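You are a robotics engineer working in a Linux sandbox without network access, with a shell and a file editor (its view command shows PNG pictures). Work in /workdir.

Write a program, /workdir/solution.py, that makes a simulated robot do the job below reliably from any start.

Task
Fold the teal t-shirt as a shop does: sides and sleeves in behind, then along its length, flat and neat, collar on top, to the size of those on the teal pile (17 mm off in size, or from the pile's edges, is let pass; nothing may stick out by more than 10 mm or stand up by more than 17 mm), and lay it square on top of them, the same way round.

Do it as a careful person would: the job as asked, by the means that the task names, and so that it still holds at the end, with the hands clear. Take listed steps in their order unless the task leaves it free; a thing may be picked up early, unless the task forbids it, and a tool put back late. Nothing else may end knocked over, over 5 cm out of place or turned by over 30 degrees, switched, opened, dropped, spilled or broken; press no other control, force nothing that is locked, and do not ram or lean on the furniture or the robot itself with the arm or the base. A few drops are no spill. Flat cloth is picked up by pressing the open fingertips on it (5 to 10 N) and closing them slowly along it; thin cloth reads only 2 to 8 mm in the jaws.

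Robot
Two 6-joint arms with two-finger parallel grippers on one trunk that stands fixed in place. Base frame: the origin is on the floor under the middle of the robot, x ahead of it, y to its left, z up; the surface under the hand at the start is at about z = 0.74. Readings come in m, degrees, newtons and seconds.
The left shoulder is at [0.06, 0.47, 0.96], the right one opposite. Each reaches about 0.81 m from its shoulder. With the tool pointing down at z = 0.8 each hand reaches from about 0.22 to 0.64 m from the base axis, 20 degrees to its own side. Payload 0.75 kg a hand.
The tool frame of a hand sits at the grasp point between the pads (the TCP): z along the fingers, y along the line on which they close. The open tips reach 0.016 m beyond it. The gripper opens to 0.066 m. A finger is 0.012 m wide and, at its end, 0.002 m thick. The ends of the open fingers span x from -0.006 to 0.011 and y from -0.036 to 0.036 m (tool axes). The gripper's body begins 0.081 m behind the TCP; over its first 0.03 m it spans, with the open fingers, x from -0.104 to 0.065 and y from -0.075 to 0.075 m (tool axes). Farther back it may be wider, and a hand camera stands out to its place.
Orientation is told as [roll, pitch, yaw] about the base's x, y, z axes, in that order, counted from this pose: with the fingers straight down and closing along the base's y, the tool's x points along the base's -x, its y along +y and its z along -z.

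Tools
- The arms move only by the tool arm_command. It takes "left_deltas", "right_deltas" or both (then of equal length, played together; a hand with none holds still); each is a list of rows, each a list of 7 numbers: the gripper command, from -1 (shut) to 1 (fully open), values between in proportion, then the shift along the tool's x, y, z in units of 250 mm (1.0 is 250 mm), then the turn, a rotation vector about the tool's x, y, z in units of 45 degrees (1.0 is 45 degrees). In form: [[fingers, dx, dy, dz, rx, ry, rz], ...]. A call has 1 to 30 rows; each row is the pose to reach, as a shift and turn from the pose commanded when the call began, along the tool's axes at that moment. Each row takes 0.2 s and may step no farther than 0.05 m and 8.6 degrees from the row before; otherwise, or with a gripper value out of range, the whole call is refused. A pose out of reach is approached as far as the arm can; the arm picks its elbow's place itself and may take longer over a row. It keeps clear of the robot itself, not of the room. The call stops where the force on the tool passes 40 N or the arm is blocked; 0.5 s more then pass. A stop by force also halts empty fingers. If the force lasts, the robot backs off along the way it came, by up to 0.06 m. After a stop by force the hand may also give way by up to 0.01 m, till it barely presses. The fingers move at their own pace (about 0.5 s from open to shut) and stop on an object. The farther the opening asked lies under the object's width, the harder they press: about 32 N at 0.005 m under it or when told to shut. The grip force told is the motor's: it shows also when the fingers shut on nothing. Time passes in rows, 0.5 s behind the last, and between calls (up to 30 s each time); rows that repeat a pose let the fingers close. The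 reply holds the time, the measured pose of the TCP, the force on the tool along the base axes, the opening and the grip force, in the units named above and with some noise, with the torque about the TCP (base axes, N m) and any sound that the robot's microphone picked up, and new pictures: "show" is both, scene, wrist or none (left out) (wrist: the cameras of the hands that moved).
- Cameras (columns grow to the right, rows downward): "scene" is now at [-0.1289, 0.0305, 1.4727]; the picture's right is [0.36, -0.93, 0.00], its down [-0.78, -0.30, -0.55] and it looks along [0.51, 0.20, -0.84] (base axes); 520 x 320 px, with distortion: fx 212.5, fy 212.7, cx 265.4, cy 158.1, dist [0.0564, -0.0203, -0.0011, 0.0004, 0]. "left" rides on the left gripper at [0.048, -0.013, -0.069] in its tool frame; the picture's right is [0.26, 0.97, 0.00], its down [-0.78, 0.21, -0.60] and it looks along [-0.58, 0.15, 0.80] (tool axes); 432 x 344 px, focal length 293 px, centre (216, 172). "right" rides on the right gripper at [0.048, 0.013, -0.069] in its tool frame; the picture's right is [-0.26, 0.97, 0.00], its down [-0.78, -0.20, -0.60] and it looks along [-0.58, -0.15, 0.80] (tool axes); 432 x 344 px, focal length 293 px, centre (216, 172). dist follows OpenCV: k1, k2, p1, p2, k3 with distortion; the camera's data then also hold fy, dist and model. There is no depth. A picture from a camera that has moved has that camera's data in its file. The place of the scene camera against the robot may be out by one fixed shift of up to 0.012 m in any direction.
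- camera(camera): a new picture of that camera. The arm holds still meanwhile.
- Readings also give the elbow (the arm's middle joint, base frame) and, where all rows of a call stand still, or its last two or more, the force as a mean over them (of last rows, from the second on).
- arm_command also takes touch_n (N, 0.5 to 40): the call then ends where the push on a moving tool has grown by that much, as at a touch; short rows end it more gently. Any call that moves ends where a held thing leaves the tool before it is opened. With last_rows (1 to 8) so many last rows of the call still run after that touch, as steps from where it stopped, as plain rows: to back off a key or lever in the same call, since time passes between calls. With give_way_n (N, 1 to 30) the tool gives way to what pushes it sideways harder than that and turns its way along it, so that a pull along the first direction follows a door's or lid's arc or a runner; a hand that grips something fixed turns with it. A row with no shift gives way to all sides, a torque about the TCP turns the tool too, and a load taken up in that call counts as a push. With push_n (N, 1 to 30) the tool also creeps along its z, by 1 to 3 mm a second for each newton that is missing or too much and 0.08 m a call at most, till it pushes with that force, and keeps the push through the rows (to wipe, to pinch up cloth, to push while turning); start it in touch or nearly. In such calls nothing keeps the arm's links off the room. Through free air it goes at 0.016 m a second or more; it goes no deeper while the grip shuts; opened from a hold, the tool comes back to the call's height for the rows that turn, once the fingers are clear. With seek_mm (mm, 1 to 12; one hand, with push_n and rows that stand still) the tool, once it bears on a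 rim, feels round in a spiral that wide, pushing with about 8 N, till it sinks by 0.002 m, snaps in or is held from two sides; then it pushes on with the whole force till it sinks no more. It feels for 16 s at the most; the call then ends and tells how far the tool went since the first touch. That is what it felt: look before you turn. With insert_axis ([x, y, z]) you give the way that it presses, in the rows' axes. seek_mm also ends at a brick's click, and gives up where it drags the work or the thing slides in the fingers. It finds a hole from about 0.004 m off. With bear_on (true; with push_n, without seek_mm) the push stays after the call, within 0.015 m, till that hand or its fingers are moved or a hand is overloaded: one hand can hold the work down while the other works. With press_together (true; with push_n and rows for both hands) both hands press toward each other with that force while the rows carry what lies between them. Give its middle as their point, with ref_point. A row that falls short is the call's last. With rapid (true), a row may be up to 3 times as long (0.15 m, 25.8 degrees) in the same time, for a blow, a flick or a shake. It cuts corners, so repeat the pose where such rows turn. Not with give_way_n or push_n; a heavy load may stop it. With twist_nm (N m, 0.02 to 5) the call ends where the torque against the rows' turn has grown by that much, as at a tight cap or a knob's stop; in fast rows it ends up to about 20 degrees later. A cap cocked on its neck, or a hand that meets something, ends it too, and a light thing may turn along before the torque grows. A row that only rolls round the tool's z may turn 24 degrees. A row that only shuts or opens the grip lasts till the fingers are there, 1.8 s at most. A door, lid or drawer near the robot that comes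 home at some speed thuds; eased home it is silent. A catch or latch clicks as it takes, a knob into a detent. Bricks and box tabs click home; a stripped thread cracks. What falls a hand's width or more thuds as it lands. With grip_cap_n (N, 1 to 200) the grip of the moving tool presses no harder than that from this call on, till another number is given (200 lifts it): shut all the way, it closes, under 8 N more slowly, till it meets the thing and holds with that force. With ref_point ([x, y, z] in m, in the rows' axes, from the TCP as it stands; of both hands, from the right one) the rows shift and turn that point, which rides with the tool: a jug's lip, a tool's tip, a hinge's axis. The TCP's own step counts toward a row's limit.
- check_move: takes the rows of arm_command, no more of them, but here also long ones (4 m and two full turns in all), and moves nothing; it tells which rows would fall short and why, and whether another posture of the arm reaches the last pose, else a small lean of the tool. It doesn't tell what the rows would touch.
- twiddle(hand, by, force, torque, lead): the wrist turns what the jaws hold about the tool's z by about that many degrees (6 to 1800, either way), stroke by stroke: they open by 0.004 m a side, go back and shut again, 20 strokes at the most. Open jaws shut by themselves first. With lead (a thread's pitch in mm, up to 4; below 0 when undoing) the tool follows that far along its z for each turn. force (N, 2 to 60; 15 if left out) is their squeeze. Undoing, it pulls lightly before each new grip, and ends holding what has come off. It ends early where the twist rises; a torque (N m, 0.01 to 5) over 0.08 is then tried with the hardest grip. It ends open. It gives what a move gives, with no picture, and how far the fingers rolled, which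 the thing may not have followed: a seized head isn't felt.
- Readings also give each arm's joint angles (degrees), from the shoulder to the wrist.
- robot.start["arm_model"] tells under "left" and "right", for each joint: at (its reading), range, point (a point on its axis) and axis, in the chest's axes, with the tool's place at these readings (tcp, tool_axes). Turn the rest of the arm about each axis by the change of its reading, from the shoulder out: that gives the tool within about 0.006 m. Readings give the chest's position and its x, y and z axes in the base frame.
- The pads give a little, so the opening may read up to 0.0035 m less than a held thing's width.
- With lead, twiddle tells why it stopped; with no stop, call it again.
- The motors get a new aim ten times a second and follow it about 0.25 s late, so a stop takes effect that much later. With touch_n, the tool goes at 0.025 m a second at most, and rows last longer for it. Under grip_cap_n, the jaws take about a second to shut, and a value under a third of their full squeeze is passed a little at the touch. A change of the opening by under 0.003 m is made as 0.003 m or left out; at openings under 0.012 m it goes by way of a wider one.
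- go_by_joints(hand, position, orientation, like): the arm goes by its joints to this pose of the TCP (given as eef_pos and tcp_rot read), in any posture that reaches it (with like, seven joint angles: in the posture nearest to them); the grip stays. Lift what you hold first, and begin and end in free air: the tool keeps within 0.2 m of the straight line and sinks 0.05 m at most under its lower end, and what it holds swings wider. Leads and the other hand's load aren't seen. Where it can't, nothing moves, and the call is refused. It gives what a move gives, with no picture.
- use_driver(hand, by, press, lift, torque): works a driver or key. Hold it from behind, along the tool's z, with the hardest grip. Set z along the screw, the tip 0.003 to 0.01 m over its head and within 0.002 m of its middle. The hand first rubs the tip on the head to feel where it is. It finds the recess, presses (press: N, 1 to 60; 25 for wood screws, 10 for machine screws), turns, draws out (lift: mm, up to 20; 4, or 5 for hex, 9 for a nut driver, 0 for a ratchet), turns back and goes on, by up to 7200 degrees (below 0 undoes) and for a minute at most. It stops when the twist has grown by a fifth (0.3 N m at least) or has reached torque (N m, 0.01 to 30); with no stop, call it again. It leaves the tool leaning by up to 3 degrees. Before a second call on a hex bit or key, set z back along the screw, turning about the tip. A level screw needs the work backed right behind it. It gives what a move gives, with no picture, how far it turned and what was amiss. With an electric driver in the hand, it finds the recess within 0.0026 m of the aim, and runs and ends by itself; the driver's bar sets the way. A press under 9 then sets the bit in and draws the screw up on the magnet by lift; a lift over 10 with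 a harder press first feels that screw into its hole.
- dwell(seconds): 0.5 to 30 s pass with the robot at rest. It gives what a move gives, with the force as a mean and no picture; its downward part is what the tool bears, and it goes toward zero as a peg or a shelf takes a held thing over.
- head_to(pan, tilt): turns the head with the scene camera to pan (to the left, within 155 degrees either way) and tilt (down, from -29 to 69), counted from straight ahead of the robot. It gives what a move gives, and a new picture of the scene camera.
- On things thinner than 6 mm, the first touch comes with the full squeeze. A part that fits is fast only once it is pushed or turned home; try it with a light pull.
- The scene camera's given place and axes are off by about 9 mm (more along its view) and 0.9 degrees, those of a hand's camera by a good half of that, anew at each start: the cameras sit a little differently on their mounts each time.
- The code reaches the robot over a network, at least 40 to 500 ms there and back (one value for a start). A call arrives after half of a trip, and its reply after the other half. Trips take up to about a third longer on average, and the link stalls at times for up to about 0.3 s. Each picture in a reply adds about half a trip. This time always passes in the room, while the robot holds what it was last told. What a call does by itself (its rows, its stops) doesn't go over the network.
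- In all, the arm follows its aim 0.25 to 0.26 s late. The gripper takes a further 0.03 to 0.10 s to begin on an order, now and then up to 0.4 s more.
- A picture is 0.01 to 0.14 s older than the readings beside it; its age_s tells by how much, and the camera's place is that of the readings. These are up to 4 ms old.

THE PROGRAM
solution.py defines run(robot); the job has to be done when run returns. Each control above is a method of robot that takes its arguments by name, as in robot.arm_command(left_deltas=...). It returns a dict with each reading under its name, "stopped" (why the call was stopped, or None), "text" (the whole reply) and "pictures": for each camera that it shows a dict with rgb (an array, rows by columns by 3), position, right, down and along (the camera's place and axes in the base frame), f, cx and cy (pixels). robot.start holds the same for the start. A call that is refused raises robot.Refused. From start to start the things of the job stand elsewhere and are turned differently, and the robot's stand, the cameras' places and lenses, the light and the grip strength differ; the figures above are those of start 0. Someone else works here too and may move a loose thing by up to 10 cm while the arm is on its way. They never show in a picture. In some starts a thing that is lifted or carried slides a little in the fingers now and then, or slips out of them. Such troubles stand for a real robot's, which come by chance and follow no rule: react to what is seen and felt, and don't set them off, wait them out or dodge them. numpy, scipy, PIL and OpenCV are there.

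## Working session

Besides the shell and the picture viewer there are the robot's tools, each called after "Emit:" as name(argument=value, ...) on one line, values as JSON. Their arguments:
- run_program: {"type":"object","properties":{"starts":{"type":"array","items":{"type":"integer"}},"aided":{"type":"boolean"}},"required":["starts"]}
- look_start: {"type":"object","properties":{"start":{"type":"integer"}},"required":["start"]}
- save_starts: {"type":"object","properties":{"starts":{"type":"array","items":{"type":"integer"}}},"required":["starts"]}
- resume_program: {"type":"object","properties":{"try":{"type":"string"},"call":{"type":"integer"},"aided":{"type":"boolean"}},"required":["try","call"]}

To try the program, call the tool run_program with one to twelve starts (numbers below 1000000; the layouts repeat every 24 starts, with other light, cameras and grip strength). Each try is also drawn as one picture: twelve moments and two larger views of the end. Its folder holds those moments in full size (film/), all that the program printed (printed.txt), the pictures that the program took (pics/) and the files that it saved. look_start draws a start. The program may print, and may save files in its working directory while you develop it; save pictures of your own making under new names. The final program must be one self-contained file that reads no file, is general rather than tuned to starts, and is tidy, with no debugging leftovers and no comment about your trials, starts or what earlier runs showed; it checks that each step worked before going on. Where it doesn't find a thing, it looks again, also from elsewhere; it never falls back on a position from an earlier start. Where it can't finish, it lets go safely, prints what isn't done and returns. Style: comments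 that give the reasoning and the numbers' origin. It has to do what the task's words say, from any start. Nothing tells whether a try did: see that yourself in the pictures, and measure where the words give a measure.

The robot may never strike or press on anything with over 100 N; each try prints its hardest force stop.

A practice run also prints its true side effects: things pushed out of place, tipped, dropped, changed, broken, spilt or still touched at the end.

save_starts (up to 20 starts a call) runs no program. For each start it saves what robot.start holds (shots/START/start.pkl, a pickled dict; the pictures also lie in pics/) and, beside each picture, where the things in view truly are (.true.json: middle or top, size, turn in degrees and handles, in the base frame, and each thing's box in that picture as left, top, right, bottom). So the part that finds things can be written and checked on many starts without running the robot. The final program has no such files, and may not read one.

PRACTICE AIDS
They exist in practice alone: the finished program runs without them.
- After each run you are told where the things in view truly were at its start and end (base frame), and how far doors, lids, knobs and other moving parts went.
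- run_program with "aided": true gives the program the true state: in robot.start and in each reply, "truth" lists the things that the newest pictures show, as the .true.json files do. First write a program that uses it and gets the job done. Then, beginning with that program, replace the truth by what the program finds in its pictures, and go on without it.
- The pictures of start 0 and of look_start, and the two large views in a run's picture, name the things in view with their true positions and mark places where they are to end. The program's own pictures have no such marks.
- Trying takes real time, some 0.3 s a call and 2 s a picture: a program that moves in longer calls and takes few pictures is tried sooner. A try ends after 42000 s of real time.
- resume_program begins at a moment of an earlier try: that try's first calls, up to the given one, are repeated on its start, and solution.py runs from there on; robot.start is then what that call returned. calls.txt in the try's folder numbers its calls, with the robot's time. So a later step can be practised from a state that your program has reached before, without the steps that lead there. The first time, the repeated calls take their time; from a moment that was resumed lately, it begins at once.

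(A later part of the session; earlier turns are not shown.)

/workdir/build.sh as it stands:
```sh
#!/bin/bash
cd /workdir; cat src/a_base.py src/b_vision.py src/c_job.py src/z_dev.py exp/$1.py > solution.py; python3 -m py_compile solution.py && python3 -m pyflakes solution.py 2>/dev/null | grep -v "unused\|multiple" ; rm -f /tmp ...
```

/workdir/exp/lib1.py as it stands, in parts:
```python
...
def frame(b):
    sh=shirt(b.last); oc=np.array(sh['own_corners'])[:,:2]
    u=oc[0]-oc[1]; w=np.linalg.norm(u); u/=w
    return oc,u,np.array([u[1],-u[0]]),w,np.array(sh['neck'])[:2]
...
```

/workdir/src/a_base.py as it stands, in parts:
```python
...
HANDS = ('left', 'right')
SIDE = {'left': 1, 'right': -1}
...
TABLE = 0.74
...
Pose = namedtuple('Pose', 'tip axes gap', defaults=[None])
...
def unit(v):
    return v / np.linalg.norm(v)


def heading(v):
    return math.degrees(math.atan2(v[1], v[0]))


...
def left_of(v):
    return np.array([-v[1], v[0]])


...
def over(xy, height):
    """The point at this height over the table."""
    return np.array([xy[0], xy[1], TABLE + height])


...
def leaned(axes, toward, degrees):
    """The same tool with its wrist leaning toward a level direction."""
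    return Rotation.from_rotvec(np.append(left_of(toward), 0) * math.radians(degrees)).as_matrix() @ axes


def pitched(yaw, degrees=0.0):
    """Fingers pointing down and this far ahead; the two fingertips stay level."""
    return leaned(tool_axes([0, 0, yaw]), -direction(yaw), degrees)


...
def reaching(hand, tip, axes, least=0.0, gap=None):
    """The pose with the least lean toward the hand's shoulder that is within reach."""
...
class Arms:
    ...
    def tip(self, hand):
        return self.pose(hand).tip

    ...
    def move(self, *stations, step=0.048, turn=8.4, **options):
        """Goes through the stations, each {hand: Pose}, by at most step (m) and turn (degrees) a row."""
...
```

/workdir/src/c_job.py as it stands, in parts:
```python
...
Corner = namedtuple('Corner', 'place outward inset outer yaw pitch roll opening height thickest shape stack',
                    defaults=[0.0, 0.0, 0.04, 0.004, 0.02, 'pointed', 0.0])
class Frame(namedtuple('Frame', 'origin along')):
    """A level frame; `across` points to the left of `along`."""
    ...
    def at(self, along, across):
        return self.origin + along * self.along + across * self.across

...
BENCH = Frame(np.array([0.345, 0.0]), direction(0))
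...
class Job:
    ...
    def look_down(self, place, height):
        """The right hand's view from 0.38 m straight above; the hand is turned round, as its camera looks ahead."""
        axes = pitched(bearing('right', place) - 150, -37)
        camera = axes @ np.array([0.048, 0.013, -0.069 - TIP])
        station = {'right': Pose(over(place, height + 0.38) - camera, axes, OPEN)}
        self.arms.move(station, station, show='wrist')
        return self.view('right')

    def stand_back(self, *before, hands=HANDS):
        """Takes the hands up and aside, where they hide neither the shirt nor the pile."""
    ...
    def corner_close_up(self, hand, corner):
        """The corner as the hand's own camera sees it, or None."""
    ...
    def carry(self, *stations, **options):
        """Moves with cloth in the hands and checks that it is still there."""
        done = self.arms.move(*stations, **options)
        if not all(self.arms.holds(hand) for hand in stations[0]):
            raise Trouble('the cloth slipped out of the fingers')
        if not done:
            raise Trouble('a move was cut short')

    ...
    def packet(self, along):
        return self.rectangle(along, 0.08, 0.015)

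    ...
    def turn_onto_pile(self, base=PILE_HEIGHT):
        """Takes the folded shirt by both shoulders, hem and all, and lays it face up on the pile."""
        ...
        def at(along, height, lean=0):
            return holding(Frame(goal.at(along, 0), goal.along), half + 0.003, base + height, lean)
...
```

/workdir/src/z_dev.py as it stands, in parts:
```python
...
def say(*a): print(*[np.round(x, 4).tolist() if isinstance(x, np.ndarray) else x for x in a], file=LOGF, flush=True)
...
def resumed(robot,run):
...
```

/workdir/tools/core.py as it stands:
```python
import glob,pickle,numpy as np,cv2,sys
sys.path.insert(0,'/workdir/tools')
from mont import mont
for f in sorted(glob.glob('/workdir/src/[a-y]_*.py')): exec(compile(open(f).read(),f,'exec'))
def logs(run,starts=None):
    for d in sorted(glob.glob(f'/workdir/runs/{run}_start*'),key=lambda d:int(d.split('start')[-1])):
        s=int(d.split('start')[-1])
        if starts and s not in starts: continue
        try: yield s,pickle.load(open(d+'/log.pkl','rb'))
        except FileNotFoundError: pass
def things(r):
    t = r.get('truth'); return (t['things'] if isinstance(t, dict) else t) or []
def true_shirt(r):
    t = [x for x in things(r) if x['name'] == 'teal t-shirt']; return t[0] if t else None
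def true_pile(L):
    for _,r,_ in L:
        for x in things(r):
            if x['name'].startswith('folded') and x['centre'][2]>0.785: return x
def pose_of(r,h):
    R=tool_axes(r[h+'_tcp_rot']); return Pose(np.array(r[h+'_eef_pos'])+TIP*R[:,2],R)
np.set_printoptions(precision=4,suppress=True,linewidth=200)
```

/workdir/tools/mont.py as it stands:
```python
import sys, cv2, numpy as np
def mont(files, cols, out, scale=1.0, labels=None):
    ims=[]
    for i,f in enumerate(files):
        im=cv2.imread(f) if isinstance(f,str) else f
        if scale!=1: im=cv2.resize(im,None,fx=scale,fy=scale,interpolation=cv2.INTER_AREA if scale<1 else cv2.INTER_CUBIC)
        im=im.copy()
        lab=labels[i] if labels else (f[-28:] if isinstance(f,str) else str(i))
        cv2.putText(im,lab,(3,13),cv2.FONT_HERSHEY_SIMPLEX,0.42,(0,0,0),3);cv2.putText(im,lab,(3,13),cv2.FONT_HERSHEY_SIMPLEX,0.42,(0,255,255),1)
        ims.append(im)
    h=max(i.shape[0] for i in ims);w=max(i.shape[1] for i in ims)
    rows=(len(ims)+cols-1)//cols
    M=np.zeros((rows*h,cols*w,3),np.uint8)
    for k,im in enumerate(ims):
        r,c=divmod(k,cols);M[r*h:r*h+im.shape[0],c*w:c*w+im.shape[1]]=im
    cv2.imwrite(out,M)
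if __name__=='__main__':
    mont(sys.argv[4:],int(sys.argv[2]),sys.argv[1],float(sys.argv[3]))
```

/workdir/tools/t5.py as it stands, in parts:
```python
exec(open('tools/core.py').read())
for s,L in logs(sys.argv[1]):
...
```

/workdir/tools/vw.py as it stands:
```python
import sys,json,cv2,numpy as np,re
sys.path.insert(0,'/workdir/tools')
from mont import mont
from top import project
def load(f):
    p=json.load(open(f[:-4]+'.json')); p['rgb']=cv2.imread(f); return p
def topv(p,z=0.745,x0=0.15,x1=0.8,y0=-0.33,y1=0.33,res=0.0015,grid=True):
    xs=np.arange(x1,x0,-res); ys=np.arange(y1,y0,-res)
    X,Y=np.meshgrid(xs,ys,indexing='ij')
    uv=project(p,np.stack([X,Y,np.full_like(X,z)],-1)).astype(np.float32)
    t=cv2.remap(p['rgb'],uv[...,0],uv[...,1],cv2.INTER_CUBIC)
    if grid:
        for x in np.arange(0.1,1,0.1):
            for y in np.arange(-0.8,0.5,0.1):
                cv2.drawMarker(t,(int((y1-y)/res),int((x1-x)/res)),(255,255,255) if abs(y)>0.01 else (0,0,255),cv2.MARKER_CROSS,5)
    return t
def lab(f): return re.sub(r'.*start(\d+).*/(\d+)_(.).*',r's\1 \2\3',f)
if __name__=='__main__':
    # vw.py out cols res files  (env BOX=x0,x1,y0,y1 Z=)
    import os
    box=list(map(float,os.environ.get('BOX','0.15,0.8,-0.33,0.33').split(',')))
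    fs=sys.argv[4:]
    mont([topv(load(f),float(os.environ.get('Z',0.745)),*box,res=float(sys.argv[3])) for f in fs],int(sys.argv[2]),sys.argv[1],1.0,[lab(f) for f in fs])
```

```bash
cd /workdir && cat > tools/lg.sh <<'E'
#!/bin/bash
# lg.sh RUN regex : compact log of calls whose tag matches
awk -v pat="$2" '/^\[/{on=($0~pat)} on||/^[A-Z]/||/^  >/{print}' /workdir/runs/$1*/log.txt | sed -e 's/job\.//' -e 's/ real=[0-9]*//' -e 's/np.float64//g' -e 's/array//g' | cut -c1-170
E
chmod +x tools/lg.sh; tools/lg.sh 058 'pinch!|fold_length.let_go|turn_onto_pile.(pinch|carry)'; python3 tools/seq.py v/a.png 4 1.1 'top:let_go:0,r:look_down:0,l:turn_onto_pile.pinch:1,r:turn_onto_pile.pinch:1,l:turn_onto_pile.pinch!,r:turn_onto_pile.pinch!,l:turn_onto_pile.carry:0,r:turn_onto_pile.carry:0,s:turn_onto_pile.carry:0' 058
```

```text
  > body_frame -> F(0.408,0.257,-96.8) 0.4421
  > corner_close_up left [0.6048, 0.2344] -> [0.6027 0.2144]
  > corner_close_up right [0.5256, -0.0932] -> [ 0.5277 -0.0952]
[8] fold_far_side.pinch! both t=95.1  
     left tip [0.5933, 0.2123, 0.7433] [-3.6, -3.2, -68.3] err [0, 6, 8] F [-2.6, 0.6, 3.9] gap 0.0022  
     right tip [0.5243, -0.0777, 0.7403] [-2.5, 10.1, -89.0] err [-4, 8, -18] F [-3.8, -3.5, 5.9] gap 0.0022  
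     shirt [[0.525, -0.089, 0.748], [0.335, -0.1, 0.756], [0.391, 0.232, 0.754], [0.59, 0.237, 0.743]] [0.351, 0.32, 0.742] 0.764
  > rectangle -> F(0.365,0.112,-89.5) 0.444 0.1867
  > corner_close_up left [0.2835, -0.106] -> [ 0.2724 -0.1151]
  > corner_close_up right [0.4523, -0.0963] -> [ 0.4525 -0.0988]
[15] fold_length.pinch! both t=117.0  
     left tip [0.288, -0.1124, 0.7426] [3.1, -26.3, -36.3] err [6, -1, -17] F [-2.3, 4.1, 6.3] gap 0.0  
     right tip [0.4411, -0.0855, 0.7424] [2.0, -0.3, 35.8] err [-1, 3, -15] F [-1.0, 0.8, 5.2] gap 0.0034  
     shirt [[0.383, -0.106, 0.754], [0.339, -0.107, 0.754], [0.392, 0.225, 0.753], [0.319, 0.216, 0.774]] [0.355, 0.313, 0.742] 0.774
  > corner_close_up left [0.2724, -0.1151] -> [ 0.2772 -0.1382]
[20] fold_length.pinch! left t=124.8  
     left tip [0.2948, -0.1321, 0.7422] [6.8, -25.8, -37.2] err [10, -3, -17] F [-1.9, 3.8, 7.2] gap 0.0024  
     shirt [[0.385, -0.113, 0.752], [0.336, -0.131, 0.751], [0.381, 0.204, 0.753], [0.308, 0.192, 0.774]] [0.34, 0.29, 0.742] 0.774
GRIPS [0.2439, -0.0726] [0.1985, 0.0742] 0.44400062687927533 0.186685585630796 0.028739992110738282
COLLAR F(0.337,0.097,-88.2) [([ 0.29542277, -0.04685796]), ([0.28915912, 0.09845994])]
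END [([ 0.02877917, -0.07716007]), ([0.06822462, 0.07960015])] [(0.7884565666617358), (0.769404352332575)]
[25] fold_length.let_go.stand_back both t=136.1  
     left tip [0.2974, 0.4543, 1.1071] [-1.2, -24.1, -19.2] err [-3, 4, -13] F [0.0, -0.5, -1.6] gap 0.066  
     right tip [0.2959, -0.45, 1.1109] [0.7, -24.0, 19.3] err [-4, 0, -9] F [0.2, -1.3, -1.3] gap 0.066  
     shirt [[0.364, 0.082, 0.745], [0.306, 0.086, 0.745], [0.376, -0.002, 0.751], [0.299, 0.0, 0.765]] [0.341, 0.085, 0.742] 0.777
  > rectangle -> F(0.339,-0.006,-89.5) 0.2214 0.1961
  > rectangle -> F(0.475,-0.006,-12.5) 0.2296 0.1937
  > rectangle -> F(0.615,-0.002,-3.3) 0.232 0.1905
[34] turn_onto_pile.pinch both t=172.1  
     left tip [0.529, 0.074, 0.819] [-14.5, 15.5, 83.5] err [6, 5, -3] F [2.0, -0.6, 0.7] gap 0.066  
     right tip [0.522, -0.0654, 0.8247] [15.2, 13.6, -89.7] err [7, -3, 3] F [0.1, -0.1, 0.9] gap 0.066  
     shirt [[0.517, 0.022, 0.745], [0.516, -0.04, 0.745], [0.603, 0.03, 0.75], [0.601, -0.042, 0.761]] [0.515, -0.002, 0.742] 0.774
  > corner_close_up left [0.5042, 0.0944] -> [0.5043 0.0975]
  > corner_close_up right [0.4938, -0.0853] -> [ 0.5025 -0.092 ]
[35] turn_onto_pile.pinch both t=173.2  
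     left tip [0.5238, 0.0772, 0.7684] [-14.7, 15.7, 84.1] err [8, 7, 2] F [1.0, -0.7, 0.0] gap 0.05  
     right tip [0.5216, -0.0694, 0.7653] [15.4, 13.8, -89.5] err [6, -1, 4] F [0.6, 0.6, -0.3] gap 0.0504  
     shirt [[0.517, 0.022, 0.745], [0.516, -0.04, 0.745], [0.603, 0.03, 0.75], [0.601, -0.042, 0.761]] [0.515, -0.002, 0.742] 0.774
[36] turn_onto_pile.pinch both t=174.0  
     left tip [0.5221, 0.0752, 0.751] [-14.7, 15.7, 84.1] err [8, 7, 2] F [0.6, 0.0, 1.3] gap 0.05  
     right tip [0.5219, -0.0701, 0.751] [15.4, 13.9, -89.5] err [5, 0, 3] F [0.4, -0.1, -0.1] gap 0.0504  
     shirt [[0.516, 0.022, 0.745], [0.516, -0.04, 0.745], [0.603, 0.03, 0.749], [0.601, -0.043, 0.76]] [0.515, -0.002, 0.742] 0.774
[37] turn_onto_pile.pinch! both t=176.8  
     left tip [0.5347, 0.0702, 0.7497] [-31.0, 13.9, 78.9] err [-3, 3, 0] F [-2.6, 1.4, 2.5] gap 0.0044  
     right tip [0.5418, -0.0719, 0.7466] [31.3, 11.9, -86.0] err [1, 0, -1] F [-2.0, -1.3, 1.9] gap 0.0048  
     shirt [[0.52, 0.02, 0.745], [0.529, -0.052, 0.746], [0.603, 0.03, 0.75], [0.602, -0.043, 0.761]] [0.524, -0.008, 0.742] 0.774
[38] turn_onto_pile.carry both t=179.0  
     left tip [0.4651, 0.0779, 0.8863] [0.6, 15.1, 90.2] err [6, 4, -14] F [2.8, -2.4, 0.3] gap 0.0042  
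     right tip [0.465, -0.0792, 0.8858] [-0.7, 15.4, -90.2] err [6, -5, -14] F [3.0, 3.0, -0.1] gap 0.0044  
     shirt [[0.436, 0.047, 0.884], [0.453, -0.055, 0.898], [0.456, 0.009, 0.783], [0.491, -0.049, 0.819]] [0.435, -0.073, 0.821] 0.91
[39] turn_onto_pile.carry both t=181.9  
     left tip [0.3486, 0.0792, 0.8282] [12.0, 15.2, 93.7] err [4, 5, -2] F [-1.6, 2.2, 0.4] gap 0.0042  
     right tip [0.3468, -0.0805, 0.8269] [-12.1, 15.4, -93.6] err [2, -6, -3] F [-1.5, -1.8, -0.6] gap 0.0044  
     shirt [[0.329, 0.038, 0.829], [0.339, -0.054, 0.844], [0.223, -0.034, 0.785], [0.273, -0.018, 0.791]] [0.294, -0.108, 0.792] 0.853
[40] turn_onto_pile.carry both t=183.5  
     left tip [0.4128, 0.0744, 0.7684] [20.6, 14.5, 95.8] err [2, 5, -1] F [-2.8, 1.8, 1.1] gap 0.0042  
     right tip [0.414, -0.0734, 0.7679] [-20.5, 14.8, -95.8] err [2, -5, -3] F [-4.1, -3.0, 0.6] gap 0.0044  
     shirt [[0.394, 0.034, 0.774], [0.413, -0.045, 0.786], [0.288, -0.022, 0.788], [0.325, -0.011, 0.766]] [0.354, -0.104, 0.772] 0.799
```

View /workdir/v/a.png

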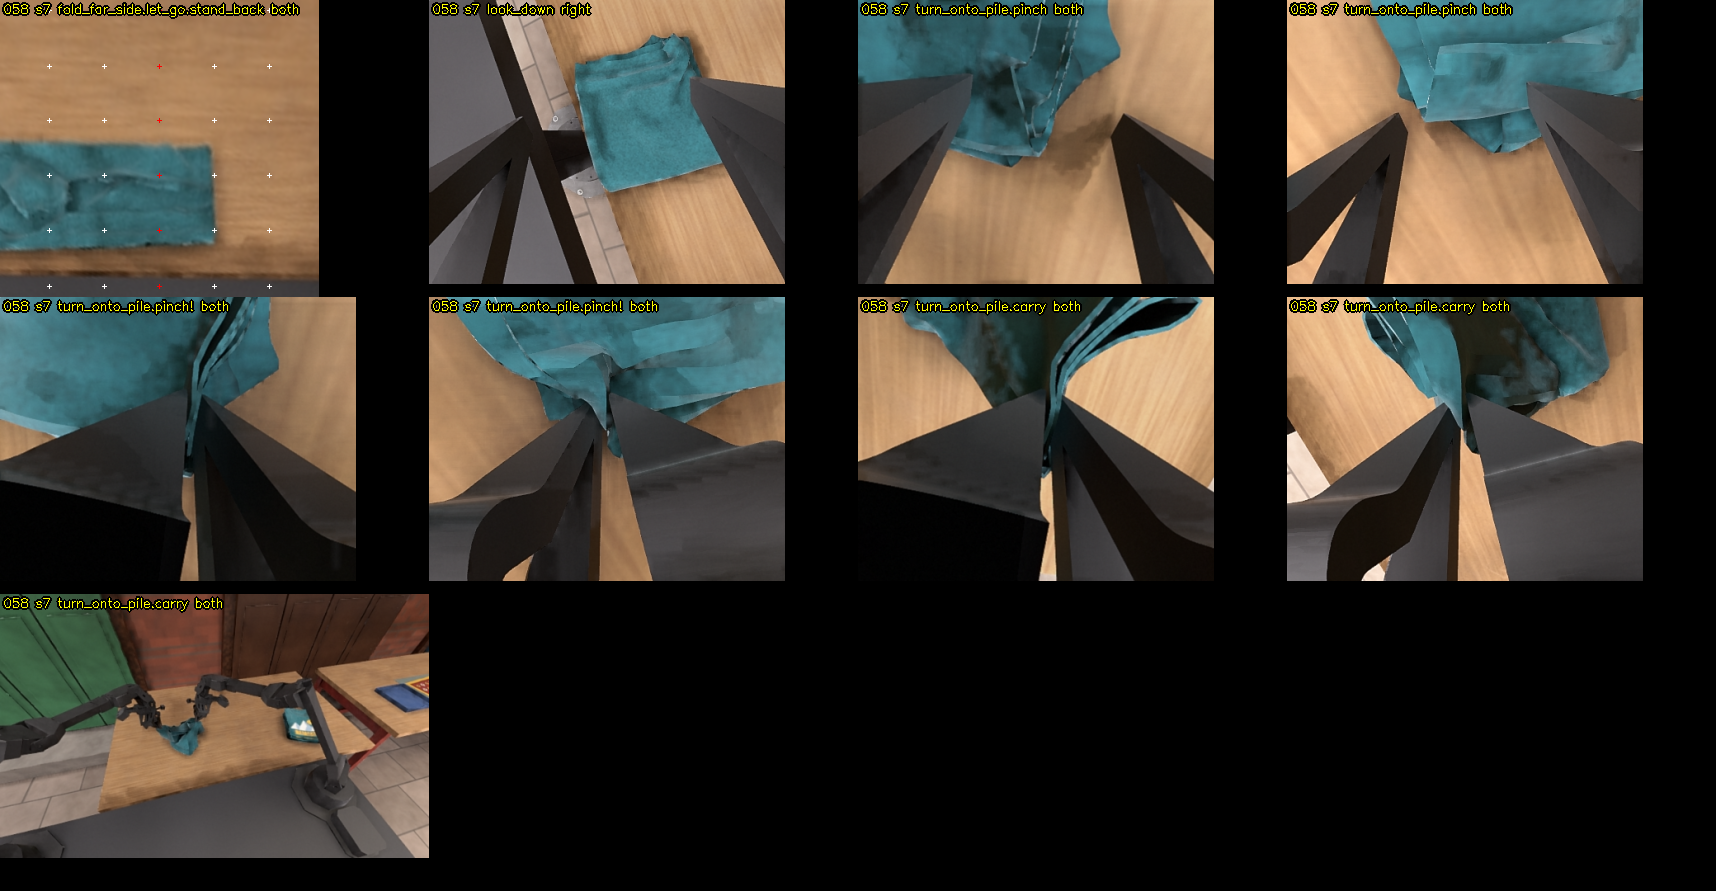

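```bash
cd /workdir && for r in 057 058; do grep "^\[" runs/${r}_start7/log.txt | grep -B1 "pinch!" | cut -c1-120; done; python3 - <<'E'
import pickle
L=pickle.load(open('/workdir/runs/058_start7/log.pkl','rb'))
print(L[37][1]['text'][:1500]); print(L[15][1]['text'][:700])
L=pickle.load(open('/workdir/runs/057_start7/log.pkl','rb'))
print(L[34][1]['text'][:700])
E
grep -A2 "^\[\(12\|13\|14\)\]" runs/058_start7/log.txt | cut -c1-150
```

```text
[7] job.fold_far_side.pinch both t=91.6 real=56  
[8] job.fold_far_side.pinch! both t=99.2 real=111  
--
[16] job.fold_length.pinch both t=120.1 real=171  ["left hand out of reach, approached as far as the arm can: row 1 (row
[17] job.fold_length.pinch! both t=129.5 real=256  
--
[33] job.turn_onto_pile.pinch both t=177.7 real=501  
[34] job.turn_onto_pile.pinch! both t=185.7 real=621  
[7] job.fold_far_side.pinch both t=91.3 real=51  
[8] job.fold_far_side.pinch! both t=95.1 real=89  
--
[14] job.fold_length.pinch both t=109.2 real=143  
[15] job.fold_length.pinch! both t=117.0 real=208  
--
[19] job.fold_length.pinch left t=121.8 real=250  
[20] job.fold_length.pinch! left t=124.8 real=274  
--
[36] job.turn_onto_pile.pinch both t=174.0 real=519  
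[37] job.turn_onto_pile.pinch! both t=176.8 real=547  
time_s: 176.8
left_eef_pos: [0.5272, 0.075, 0.763]
left_tcp_rot: [-31.0, 13.9, 78.9]
left_contact_force: [-2.6, 1.4, 2.5]
left_torque: [-0.02, 0.0, 0.03]
left_finger_gap: 0.0044
left_finger_force: 8.0
left_joint angles: [41.8, 48.8, 0.0, 79.0, -14.9, 19.4, 137.2]
left_elbow: [0.257, 0.293, 1.113]
right_eef_pos: [0.5337, -0.0753, 0.76]
right_tcp_rot: [31.3, 11.9, -86.0]
right_contact_force: [-2.0, -1.3, 1.9]
right_torque: [0.01, 0.03, 0.0]
right_finger_gap: 0.0048
right_finger_force: 4.3
right_joint angles: [43.4, 50.8, 0.0, 75.2, -27.1, 24.8, 154.4]
right_elbow: [0.256, -0.2848, 1.1028]
left joints allow a turn about the tool's z of: [310.0, -40.0]
right joints allow a turn about the tool's z of: [20.0, -330.0]
chest position: [-0.0001, -0.0001, 0.9602]
chest axes: [[1.0, 0.0, 0.0001], [0.0, 1.0, 0.0], [-0.0001, 0.0, 1.0]]
head pan, tilt: [-15.0, 47.0]
time_s: 117.0
left_eef_pos: [0.2818, -0.1089, 0.7569]
left_tcp_rot: [3.1, -26.3, -36.3]
left_contact_force: [-2.3, 4.1, 6.3]
left_torque: [0.05, -0.01, -0.02]
left_finger_gap: 0.0
left_finger_force: 4.6
left_joint angles: [74.9, 57.9, 0.0, 58.5, -25.6, 47.4, 54.1]
left_elbow: [0.1341, 0.1939, 1.0691]
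right_eef_pos: [0.4414, -0.086, 0.7584]
right_tcp_rot: [2.0, -0.3, 35.8]
right_contact_force: [-1.0, 0.8, 5.2]
right_torque: [0.0, 0.06, 0.0]
right_finger_gap: 0.0034
right_finger_force: 16.6
right_joint angles: [44.5, 52.2, 0.0, 65.5, 2.2, 61.8, 7.6]
right_elbow: [0.2549, -0.2781, 1.0968]
left joints allow a turn about the tool's z of: [50.0, -120.0]
right joints allow a turn about the tool's z
time_s: 185.7
left_eef_pos: [0.5303, 0.0769, 0.7664]
left_tcp_rot: [-5.6, 20.6, 88.1]
left_contact_force: [3.2, -1.4, 6.9]
left_torque: [0.0, -0.06, -0.03]
left_finger_gap: 0.0044
left_finger_force: 8.1
left_joint angles: [35.4, 56.4, 0.0, 58.0, 18.0, 50.5, 114.8]
left_elbow: [0.29, 0.3061, 1.0761]
right_eef_pos: [0.5377, -0.0779, 0.759]
right_tcp_rot: [5.2, 18.6, -90.3]
right_contact_force: [-0.6, -1.3, 6.2]
right_torque: [0.08, -0.04, 0.03]
right_finger_gap: 0.0068
right_finger_force: 16.4
right_joint angles: [35.6, 59.1, 0.0, 53.6, 14.9, 52.9, 119.2]
right_elbow: [0.294, -0.3019, 1.0628]
left joints allow a turn about the tool's z of: [290.0, -60.0]
right joints allow a turn about the too
[12] job.fold_length.pinch both t=107.1 real=139  
     left tip [0.3009, -0.0835, 0.7713] [3.8, -24.9, -35.9] err [3, 12, -11] F [-1.0, 2.9, 0.3] gap 0.066  
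     right tip [0.4343, -0.0885, 0.7763] [1.4, 0.8, 35.9] err [-4, -2, -6] F [-2.4, -2.6, 0.3] gap 0.066  
--
[13] job.fold_length.pinch both t=108.4 real=140  
     left tip [0.2808, -0.1044, 0.7634] [3.8, -25.1, -36.1] err [1, 10, -10] F [-0.2, 4.4, -0.2] gap 0.04  
     right tip [0.4375, -0.0882, 0.7623] [1.6, 0.7, 35.6] err [-5, -1, -7] F [-3.2, -2.8, 0.7] gap 0.04  
--
[14] job.fold_length.pinch both t=109.2 real=143  
     left tip [0.2806, -0.1048, 0.7518] [3.8, -25.1, -36.3] err [-2, 7, -8] F [-1.1, 2.6, 1.1] gap 0.04  
     right tip [0.4394, -0.0876, 0.7534] [1.7, 0.3, 35.6] err [-3, 1, -4] F [-0.4, -1.2, 0.5] gap 0.04  
```

```bash
cd /workdir && python3 tools/seq.py v/a.png 4 1.1 'l:fold_length.pinch:0,l:fold_length.pinch:1,l:fold_length.pinch:2,r:fold_length.pinch:1,l:fold_length.pinch:3,l:fold_length.pinch:4,l:fold_length.pinch:5,r:fold_length.pinch:2' 058
```

```text
(no output)
```

View /workdir/v/a.png

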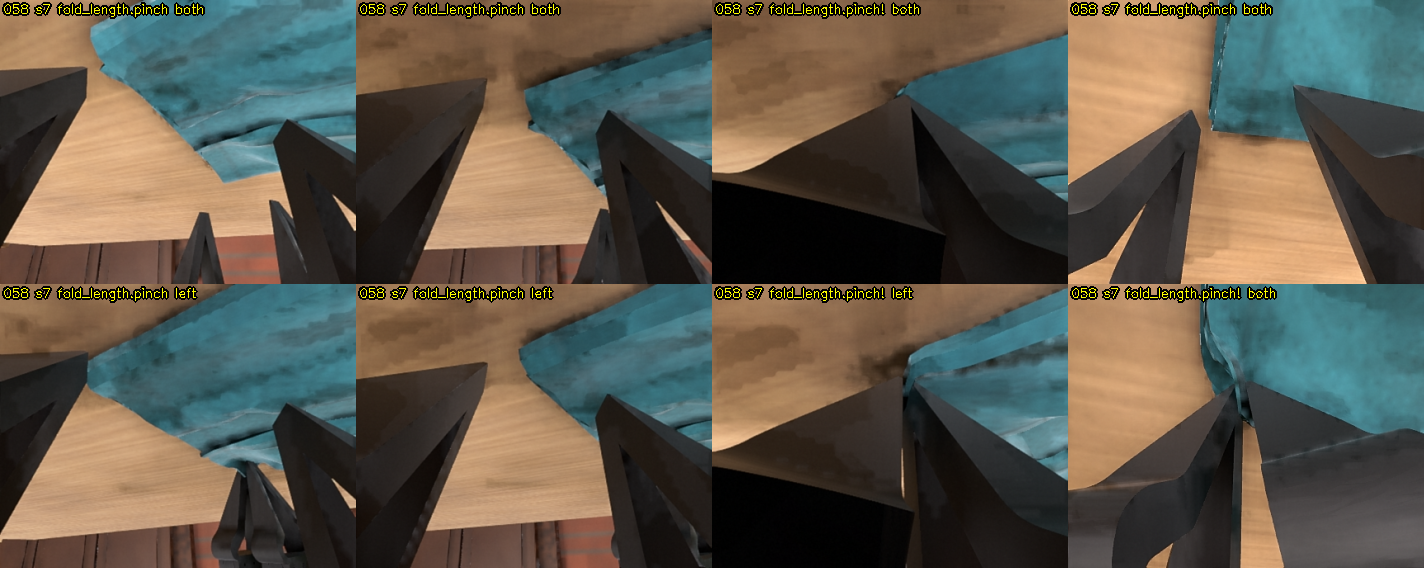

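```bash
cd /workdir && cat > tools/t6.py <<'E'
exec(open('tools/core.py').read())
for run in sys.argv[1:]:
  for s,L in logs(run):
    for i,(t,r,c) in enumerate(L):
        if 'pinch!' in t:
            p=L[i-1][1]
            print(run,s,t.replace('job.','')[:22].ljust(22),f"{r['time_s']-p['time_s']:4.1f}",*[f"| {h[0]} z {1000*(pose_of(p,h).tip[2]-TABLE):4.1f}>{1000*(pose_of(r,h).tip[2]-TABLE):4.1f} Fz {p[h+'_contact_force'][2]:4.1f}>{r[h+'_contact_force'][2]:4.1f} g{1000*r[h+'_finger_gap']:.1f}" for h in c])
E
python3 tools/t6.py 044 057 058 | sort -k3,3 | head -70
```

```text
044 0 fold_far_side.pinch! b  9.4 | l z 12.8> 9.2 Fz -0.8> 6.1 g2.9 | r z 15.9> 1.5 Fz  0.6> 6.1 g2.3
044 1 fold_far_side.pinch! b  8.2 | l z 10.7> 1.1 Fz  0.2> 6.0 g2.4 | r z 14.9> 1.7 Fz  0.3> 5.9 g0.0
044 1 fold_far_side.pinch! r  3.4 | r z 15.3> 2.0 Fz  0.3> 8.7 g2.2
044 1 fold_far_side.pinch! r  7.9 | r z 14.8> 1.4 Fz -0.2> 7.2 g0.0
044 10 fold_far_side.pinch! b  3.5 | l z 12.7> 7.4 Fz  1.2> 5.8 g3.1 | r z 15.3> 2.2 Fz  0.6> 7.9 g2.0
044 11 fold_far_side.pinch! b  7.6 | l z 15.7> 8.9 Fz  1.1> 6.6 g3.2 | r z 14.1> 1.4 Fz  1.3> 5.5 g0.0
044 12 fold_far_side.pinch! b  3.5 | l z 14.8> 2.0 Fz  1.0> 5.1 g3.7 | r z 14.0> 1.4 Fz  0.3> 5.5 g2.2
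044 13 fold_far_side.pinch! b  3.6 | l z 12.7> 6.2 Fz  1.3> 5.2 g2.5 | r z 10.9> 2.1 Fz  0.1> 6.1 g2.7
044 2 fold_far_side.pinch! b  4.1 | l z  8.3> 5.0 Fz -0.9> 6.2 g0.0 | r z 12.5> 2.8 Fz  0.6> 5.5 g1.9
044 2 fold_far_side.pinch! l  0.9 | l z 29.8>25.4 Fz  0.0> 1.3 g40.0
044 2 fold_far_side.pinch! l  3.5 | l z 16.1> 4.3 Fz  0.5> 8.4 g3.0
044 4 fold_far_side.pinch! b  2.9 | l z 15.8> 5.3 Fz  0.9> 6.0 g3.1 | r z 12.9> 2.6 Fz  0.6> 7.9 g2.2
044 6 fold_far_side.pinch! b  4.1 | l z 13.2> 9.2 Fz  0.3> 7.0 g3.5 | r z 13.4> 1.5 Fz  0.7> 5.5 g2.4
044 7 fold_far_side.pinch! b  3.6 | l z 16.4>10.0 Fz  0.9> 6.2 g2.8 | r z 14.5> 1.5 Fz  0.5> 8.1 g2.0
044 9 fold_far_side.pinch! b  3.4 | l z 16.1> 8.6 Fz  1.2> 5.4 g2.8 | r z 10.1> 2.4 Fz  0.6> 5.3 g2.2
057 7 fold_far_side.pinch! b  7.6 | l z  1.9> 2.5 Fz 13.4> 6.2 g2.2 | r z 10.2> 0.6 Fz  0.3> 6.5 g2.4
058 7 fold_far_side.pinch! b  3.8 | l z -0.3> 3.3 Fz 15.0> 3.9 g2.2 | r z  8.6> 0.3 Fz  1.1> 5.9 g2.2
044 0 fold_length.pinch! bot  3.7 | l z 16.7> 1.9 Fz  1.1> 6.8 g1.6 | r z 43.3>46.6 Fz  5.1>10.6 g0.0
044 0 fold_length.pinch! rig  1.2 | r z 29.4>29.5 Fz  3.8> 3.6 g39.5
044 0 fold_length.pinch! rig  1.3 | r z 33.5>33.5 Fz  5.3> 5.6 g39.8
044 0 fold_length.pinch! rig  1.3 | r z 35.7>35.8 Fz  6.2> 6.4 g39.8
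044 1 fold_length.pinch! bot  1.5 | l z 13.2>13.1 Fz -0.4> 1.9 g40.0 | r z 24.4>23.7 Fz  2.3> 8.1 g39.7
044 1 fold_length.pinch! bot  2.3 | l z 19.5> 7.7 Fz  1.0> 0.1 g24.0 | r z 23.3>23.2 Fz  6.8> 8.4 g23.7
044 1 fold_length.pinch! bot  3.6 | l z 11.3>-0.3 Fz  0.8> 6.7 g0.0 | r z 20.7>22.1 Fz  1.0> 5.1 g0.0
044 1 fold_length.pinch! bot  3.7 | l z 13.4>-0.3 Fz  0.4> 9.5 g0.0 | r z 25.6>26.5 Fz  3.7> 8.5 g0.0
044 10 fold_length.pinch! bot  3.7 | l z 11.5> 3.5 Fz  0.7> 7.1 g0.0 | r z 18.6>12.5 Fz  0.4> 6.1 g1.4
044 10 fold_length.pinch! lef  3.6 | l z 20.6> 3.4 Fz  0.8> 8.1 g0.0
044 12 fold_length.pinch! bot  4.1 | l z 10.6> 1.2 Fz  1.3> 6.8 g2.1 | r z 15.7>16.4 Fz  2.7> 7.6 g0.0
044 12 fold_length.pinch! rig  1.1 | r z 19.0>16.7 Fz  0.6> 6.0 g39.8
044 12 fold_length.pinch! rig  1.2 | r z 18.3>18.4 Fz  4.8> 4.5 g40.0
044 12 fold_length.pinch! rig  1.5 | r z 22.4>16.4 Fz -0.3> 2.5 g40.0
044 13 fold_length.pinch! bot  1.2 | l z 18.8> 7.5 Fz  1.2> 1.1 g39.9 | r z 32.5>33.6 Fz  5.4>11.2 g39.9
044 13 fold_length.pinch! bot  2.9 | l z 22.2> 2.5 Fz  0.9> 6.0 g0.0 | r z 21.9>20.7 Fz  5.6> 8.3 g0.0
044 13 fold_length.pinch! bot  3.0 | l z 17.1> 4.1 Fz -0.7> 0.3 g0.0 | r z 21.2>19.2 Fz  6.6> 8.0 g0.0
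044 13 fold_length.pinch! bot  3.7 | l z 10.5> 3.0 Fz  0.7> 7.3 g0.0 | r z 20.7>20.3 Fz  3.3> 6.8 g0.0
044 2 fold_length.pinch! bot  7.6 | l z 11.0> 3.3 Fz  0.4> 4.3 g6.3 | r z 17.0>17.2 Fz  7.6> 6.2 g1.8
044 4 fold_length.pinch! bot  3.3 | l z 12.4> 4.1 Fz  0.9> 7.4 g2.5 | r z 22.6>22.6 Fz  8.0> 7.4 g0.0
044 4 fold_length.pinch! rig  0.8 | r z 22.6>22.6 Fz  9.7>10.4 g40.0
044 4 fold_length.pinch! rig  0.8 | r z 23.0>23.1 Fz  6.5> 6.8 g39.6
044 4 fold_length.pinch! rig  2.3 | r z 22.2>22.0 Fz  8.9>10.6 g0.0
044 6 fold_length.pinch! bot  3.6 | l z 11.7> 5.6 Fz  1.4> 6.4 g3.5 | r z 17.7>17.7 Fz  5.7> 5.9 g0.0
044 6 fold_length.pinch! rig  1.2 | r z 18.6>18.3 Fz  0.9> 2.1 g39.9
044 6 fold_length.pinch! rig  1.2 | r z 21.4>19.7 Fz  1.2> 4.8 g39.9
044 6 fold_length.pinch! rig  1.2 | r z 21.8>21.3 Fz  3.6> 3.5 g39.5
044 7 fold_length.pinch! bot  3.3 | l z  8.8> 4.3 Fz  1.2> 6.2 g2.2 | r z 18.2>15.1 Fz -0.2> 3.8 g0.0
044 7 fold_length.pinch! rig  0.8 | r z 15.2>15.0 Fz  1.0> 1.8 g39.8
044 7 fold_length.pinch! rig  0.8 | r z 17.7>17.6 Fz  1.5> 3.9 g40.0
044 7 fold_length.pinch! rig  0.8 | r z 20.2>19.3 Fz  0.8> 6.7 g39.8
044 9 fold_length.pinch! bot  1.4 | l z 21.2> 6.6 Fz  0.6>-0.8 g40.0 | r z 72.3>74.7 Fz  7.9> 1.5 g40.0
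044 9 fold_length.pinch! bot  3.5 | l z 18.0> 5.3 Fz  0.1> 7.4 g3.9 | r z 37.8>38.2 Fz  8.2> 9.5 g0.0
044 9 fold_length.pinch! rig  1.0 | r z 25.1>24.9 Fz  6.8> 8.1 g39.8
044 9 fold_length.pinch! rig  1.0 | r z 31.7>31.7 Fz 10.0> 9.1 g39.8
057 7 fold_length.pinch! bot  9.4 | l z 23.6> 2.9 Fz  0.4> 6.6 g2.0 | r z 14.0> 2.0 Fz  0.3> 6.4 g3.6
058 7 fold_length.pinch! bot  7.8 | l z 11.8> 2.6 Fz  1.1> 6.3 g0.0 | r z 13.4> 2.4 Fz  0.5> 5.2 g3.4
058 7 fold_length.pinch! lef  3.0 | l z 15.8> 2.2 Fz  0.7> 7.2 g2.4
044 0 lay_crosswise.pinch! b  3.2 | l z 15.4> 2.6 Fz  0.5> 5.4 g2.1 | r z 15.0> 4.1 Fz  0.6> 7.1 g2.6
044 1 lay_crosswise.pinch! b  4.5 | l z 12.3>-1.4 Fz -0.8> 5.1 g0.0 | r z 15.3> 5.1 Fz  1.1> 6.9 g2.7
044 1 lay_crosswise.pinch! l  2.5 | l z 15.3>-1.0 Fz  0.9> 1.3 g6.1
044 1 lay_crosswise.pinch! l  3.0 | l z 19.6>-0.9 Fz  1.2> 5.0 g0.0
044 1 lay_crosswise.pinch! l  3.2 | l z  4.2>-1.2 Fz -0.4> 3.6 g6.9
044 10 lay_crosswise.pinch! b  3.4 | l z 12.3> 4.4 Fz  1.3> 5.8 g2.7 | r z 15.9> 4.8 Fz  1.0> 5.3 g3.1
044 11 lay_crosswise.pinch! b  3.8 | l z 15.3> 6.9 Fz  0.6>10.5 g1.9 | r z 12.5> 4.2 Fz  0.6> 6.4 g3.0
044 12 lay_crosswise.pinch! b  3.5 | l z 10.3> 2.3 Fz  1.5> 5.9 g1.9 | r z 11.8> 2.2 Fz  1.0> 5.9 g1.9
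044 13 lay_crosswise.pinch! b  4.1 | l z 11.1> 6.1 Fz  0.8> 6.5 g2.6 | r z 14.4> 5.4 Fz  0.3> 6.2 g3.1
044 2 lay_crosswise.pinch! b  7.5 | l z 15.6> 2.8 Fz  0.7> 6.0 g2.2 | r z 11.8> 4.0 Fz  0.9> 6.7 g3.7
044 4 lay_crosswise.pinch! b  8.1 | l z 10.5> 5.3 Fz  1.0> 6.0 g2.9 | r z 10.7> 4.3 Fz  1.1> 5.8 g2.5
044 6 lay_crosswise.pinch! b  4.1 | l z 15.6> 7.4 Fz  0.6> 5.9 g2.8 | r z 11.4> 2.1 Fz  0.9> 5.3 g2.1
044 7 lay_crosswise.pinch! b  3.1 | l z 11.9> 5.7 Fz  2.2> 6.6 g2.0 | r z 15.3> 4.0 Fz  0.5> 6.2 g2.8
044 9 lay_crosswise.pinch! b  3.3 | l z 16.1> 8.2 Fz  0.9> 6.1 g3.4 | r z 10.9> 5.2 Fz  1.4> 4.7 g3.1
044 0 spread.pinch! both      8.3 | l z 12.2> 1.8 Fz  0.9> 5.3 g3.4 | r z 10.1> 3.7 Fz  0.8> 6.3 g3.6
```

```bash
cd /workdir && cat > exp/n3.py <<'E'
P=dict(span=0.315,span2=0.315,cuff=0.006,pull=0.025,fold=0.0895,hemfold=0.072,flean=16,fcuff=0.006,fhigh=0.022,fsweep=0.035,bite=0.010,lat=0.014,lpitch=26,back=0.195,short=0.018,sweep=0.03,stack=0.018,cbite=0.022,clat=0.028,copen=0.056,cend=0.045,clean=20,csweep=0.06)
def job(robot):
    j,s,t=resumed(robot,'058'); say('variant',s,P)
    j.stand_back()
    j.turn_onto_pile(0); j.look_down(BENCH.origin,0.02)
E
python3 tools/dry4.py n3 | tail -3; ./build.sh n3; grep "^\[33\]" runs/058_start7/log.txt; sed -n 59p runs/058_start7/calls.txt
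```

```text
turn_onto_pile.pinch                               {'slack': 0.007, 'j7': 134.148, 'bend': 15.212, 'gap': 0.067, 'near': 0.26, 'low': 0.035}
turn_onto_pile.carry                               {'slack': 0.006, 'j7': 154.846, 'bend': 29.24, 'gap': 0.062, 'near': 0.429, 'low': 0.065}
turn_onto_pile.let_go.stand_back                   {'slack': 0.007, 'j7': 127.245, 'bend': 78.396, 'gap': 0.062, 'near': 0.241, 'low': 0.14}
[33] job.stage.slide.press.stand_back both t=167.5 real=507  
59 167.5 s arm_command
```

Emit:
resume_program(try="058_start7", call=59, aided=true)

```text
start 7: the program ran to its end; ended at 195 s after 11 calls; force stops 0; side effects: none; picture: runs/059_start7/film.png
truly, at the start (base frame, m): teal t-shirt middle [0.464, -0.069, 0.768], its own corners (two of the hem, then the upper outer ends) [[0.412, -0.03, 0.742], [0.407, -0.121, 0.742], [0.425, -0.158, 0.741], [0.454, 0.023, 0.741]], the middle of its top edge [0.549, -0.125, 0.742], 20% lying open; folded teal t-shirt middle [0.427, -0.647, 0.792], turned -112.0 degrees; folded teal t-shirt middle [0.426, -0.655, 0.771], turned -110.0 degrees; folded teal t-shirt middle [0.433, -0.649, 0.75], turned -113.0 degrees
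truly, at the end (base frame, m): teal t-shirt middle [0.319, -0.025, 0.76], its own corners (two of the hem, then the upper outer ends) [[0.389, 0.102, 0.761], [0.445, -0.027, 0.751], [0.293, -0.002, 0.778], [0.323, -0.008, 0.752]], the middle of its top edge [0.358, -0.087, 0.779], 31% lying open
```

```bash
cd /workdir; tools/lg.sh 059 'turn_onto_pile.(pinch|carry)'; python3 tools/seq.py v/a.png 4 1.1 'l:turn_onto_pile.pinch:1,r:turn_onto_pile.pinch:1,l:turn_onto_pile.pinch!,r:turn_onto_pile.pinch!,l:turn_onto_pile.carry:0,r:turn_onto_pile.carry:0,s:turn_onto_pile.carry:0' 059
```

```text
  > rectangle -> F(0.615,-0.002,-3.3) 0.2318 0.1904
[2] turn_onto_pile.pinch both t=173.2  
     left tip [0.5279, 0.0703, 0.8227] [-20.0, 19.2, 81.0] err [3, 5, 1] F [1.0, -0.8, 1.0] gap 0.066  
     right tip [0.5235, -0.0638, 0.8248] [20.4, 15.2, -88.0] err [6, -5, 3] F [0.6, 0.7, 1.1] gap 0.066  
     shirt [[0.517, 0.022, 0.745], [0.516, -0.04, 0.745], [0.603, 0.03, 0.75], [0.601, -0.042, 0.761]] [0.515, -0.002, 0.742] 0.774
  > corner_close_up left [0.5042, 0.0943] -> [0.5023 0.1008]
  > corner_close_up right [0.4939, -0.0854] -> [ 0.5017 -0.0922]
[3] turn_onto_pile.pinch both t=174.2  
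     left tip [0.5233, 0.0757, 0.7654] [-20.3, 19.0, 81.0] err [6, 6, 2] F [0.8, 0.8, 1.1] gap 0.056  
     right tip [0.5218, -0.0646, 0.7639] [20.3, 15.3, -87.8] err [5, -2, 2] F [-0.5, -0.2, -0.3] gap 0.0556  
     shirt [[0.517, 0.022, 0.745], [0.516, -0.04, 0.745], [0.603, 0.03, 0.75], [0.601, -0.042, 0.761]] [0.515, -0.002, 0.742] 0.774
[4] turn_onto_pile.pinch both t=175.1  
     left tip [0.5231, 0.0752, 0.7549] [-20.5, 19.0, 80.8] err [8, 6, 6] F [-2.0, 4.6, 10.1] gap 0.056  
     right tip [0.5237, -0.0668, 0.752] [20.5, 15.5, -87.9] err [5, -1, 3] F [-0.3, 0.0, 0.7] gap 0.0556  
     shirt [[0.517, 0.022, 0.745], [0.516, -0.04, 0.745], [0.603, 0.03, 0.75], [0.601, -0.043, 0.76]] [0.515, -0.002, 0.742] 0.774
[5] turn_onto_pile.pinch! both t=178.6  
     left tip [0.5392, 0.0704, 0.752] [-31.5, 17.3, 77.0] err [-2, 3, 3] F [-3.7, 1.4, 2.7] gap 0.0046  
     right tip [0.5487, -0.0669, 0.7487] [31.8, 13.9, -84.8] err [4, 1, 0] F [-3.4, -1.9, 3.4] gap 0.004  
     shirt [[0.524, 0.019, 0.745], [0.535, -0.048, 0.746], [0.609, 0.029, 0.75], [0.608, -0.042, 0.761]] [0.528, -0.01, 0.742] 0.775
[6] turn_onto_pile.carry both t=180.8  
     left tip [0.4639, 0.0759, 0.8866] [0.6, 15.2, 90.1] err [4, 4, -13] F [4.0, -2.2, -0.4] gap 0.004  
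     right tip [0.4621, -0.0767, 0.8849] [-1.0, 15.1, -90.3] err [3, -5, -15] F [2.7, 2.3, -0.1] gap 0.0034  
     shirt [[0.413, 0.067, 0.87], [0.448, -0.053, 0.89], [0.461, 0.014, 0.791], [0.489, -0.049, 0.823]] [0.433, -0.061, 0.836] 0.913
[7] turn_onto_pile.carry both t=183.7  
     left tip [0.3455, 0.0773, 0.8271] [12.2, 15.1, 93.6] err [1, 6, -3] F [-1.7, 2.1, -0.2] gap 0.004  
     right tip [0.3447, -0.0782, 0.8257] [-12.3, 15.0, -93.5] err [0, -6, -4] F [-1.8, -1.7, -0.1] gap 0.0032  
     shirt [[0.332, 0.109, 0.818], [0.332, -0.055, 0.837], [0.233, -0.014, 0.783], [0.279, -0.008, 0.77]] [0.295, -0.093, 0.805] 0.853
[8] turn_onto_pile.carry both t=185.2  
     left tip [0.4133, 0.0715, 0.7677] [20.5, 14.4, 95.4] err [0, 5, -3] F [-2.4, 2.6, -0.4] gap 0.004  
     right tip [0.416, -0.0721, 0.7686] [-20.6, 14.3, -95.9] err [2, -6, -3] F [-3.0, -1.9, 1.4] gap 0.0032  
     shirt [[0.392, 0.102, 0.764], [0.406, -0.047, 0.784], [0.3, -0.003, 0.78], [0.325, -0.008, 0.751]] [0.364, -0.087, 0.78] 0.805
```

View /workdir/v/a.png

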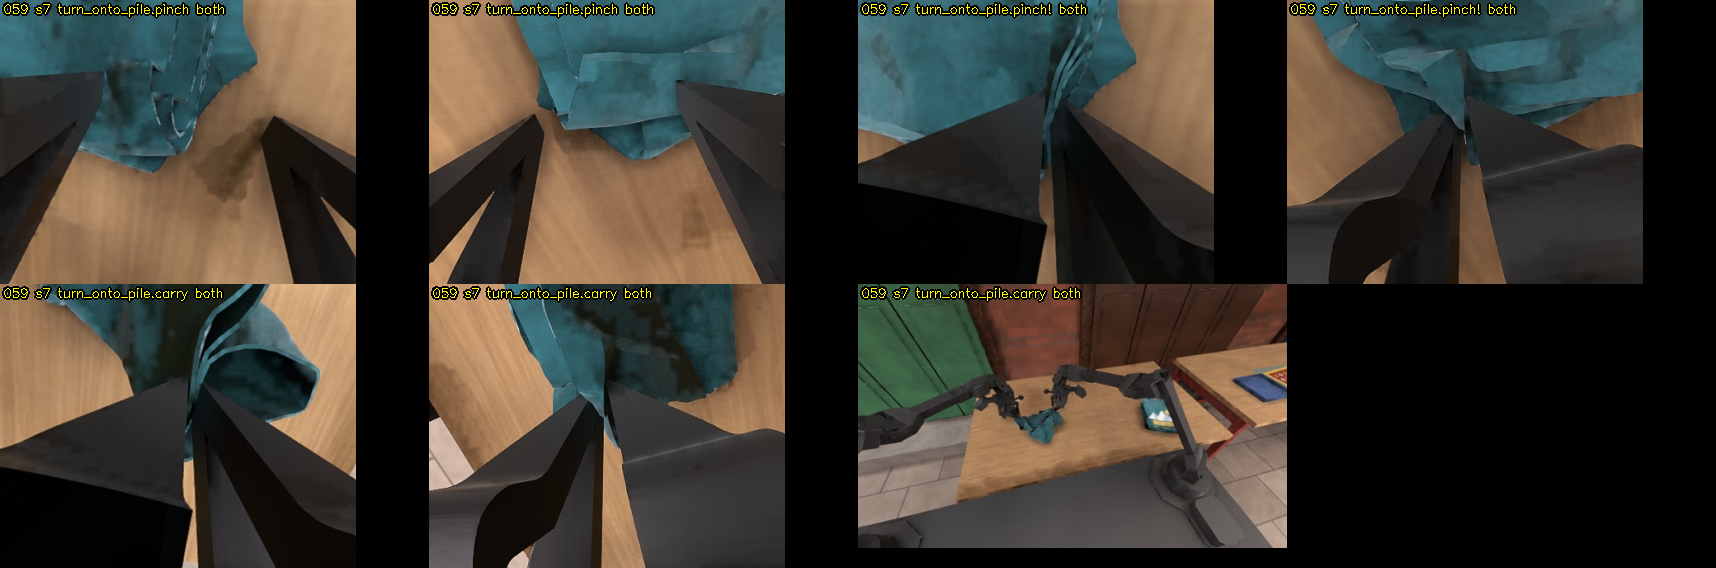

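```bash
cd /workdir && cat > exp/n4.py <<'E'
P=dict(inner=0.06,clat=0.028,copen=0.056,stack=0.015,depth=0.008,cap=32)
def scoop(self):
    arms=self.arms
    shirt,length,_=self.packet(BENCH.along)
    def holding(frame, half, height, lean=0):
        return {h: reaching(h, over(frame.at(0, half * SIDE[h]), height),
                            leaned(pitched(heading(frame.along) + 90 * SIDE[h], -16), frame.along, lean)) for h in HANDS}
    corners={h:Corner(shirt.at(-length/2,0.09*SIDE[h]),unit(SIDE[h]*shirt.across-shirt.along),None,None,0,height=0.008,shape='rounded') for h in HANDS}
    end=Frame(shirt.at(-0.09,0),shirt.along)
    arms.move(holding(end,0.12,0.22),holding(end,0.075,0.14),holding(end,0.07,0.082,-15),show='wrist')
    inner={h:self.corner_close_up(h,corners[h])+P['inner']*shirt.along-P['clat']*SIDE[h]*shirt.across for h in HANDS}
    off={h:np.zeros(3) for h in HANDS}
    def pose(gap,height):
        roll=min(math.asin(min(1,P['stack']/max(gap,1e-3))),math.radians(P['cap'])); g=max(gap,0.018)
        return {h:Pose(over(inner[h]-shirt.along*gap*math.cos(roll)/2,height+g*math.sin(roll)/2)+off[h],
                       leaned(pitched(heading(shirt.along)+90*SIDE[h],-16),-shirt.along,math.degrees(roll)),gap) for h in HANDS}
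    for z in (0.03,0.012):
        off={h:-0.9*(arms.tip(h)-arms.aim[h].tip) for h in HANDS}
        arms.move(pose(P['copen'],z))
    st=pose(P['copen'],0.012); off={h:-0.9*(arms.tip(h)-arms.aim[h].tip) for h in HANDS}
    for g in (P['copen'],0.046,0.036,0.026,0.016,0.0):
        arms.move(pose(g,0.002-P['depth']),pose(g,0.002-P['depth']),show='wrist')
    left, right = (arms.tip(hand)[:2] for hand in HANDS)
    start, half = Frame((left + right) / 2, -left_of(unit(left - right))), np.linalg.norm(left - right) / 2
    self.carry(holding(start,half,0.07),show='both')
def job(robot):
    j,s,t=resumed(robot,'058'); say('variant',s,P)
    scoop(j)
E
./build.sh n4
```

```text
(no output)
```

Emit:
resume_program(try="058_start7", call=59, aided=true)

```text
start 7: the program ran to its end; ended at 183 s after 10 calls; force stops 1, the hardest at 40 N; side effects: souvenir tee is still touched; picture: runs/060_start7/film.png
truly, at the start (base frame, m): teal t-shirt middle [0.464, -0.069, 0.768], its own corners (two of the hem, then the upper outer ends) [[0.412, -0.03, 0.742], [0.407, -0.121, 0.742], [0.425, -0.158, 0.741], [0.454, 0.023, 0.741]], the middle of its top edge [0.549, -0.125, 0.742], 20% lying open; folded teal t-shirt middle [0.427, -0.647, 0.792], turned -112.0 degrees; folded teal t-shirt middle [0.426, -0.655, 0.771], turned -110.0 degrees; folded teal t-shirt middle [0.433, -0.649, 0.75], turned -113.0 degrees
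truly, at the end (base frame, m): teal t-shirt middle [0.615, 0.002, 0.769], its own corners (two of the hem, then the upper outer ends) [[0.534, 0.024, 0.823], [0.547, -0.037, 0.801], [0.591, 0.037, 0.758], [0.602, -0.034, 0.788]], the middle of its top edge [0.533, -0.006, 0.808], 22% lying open
```

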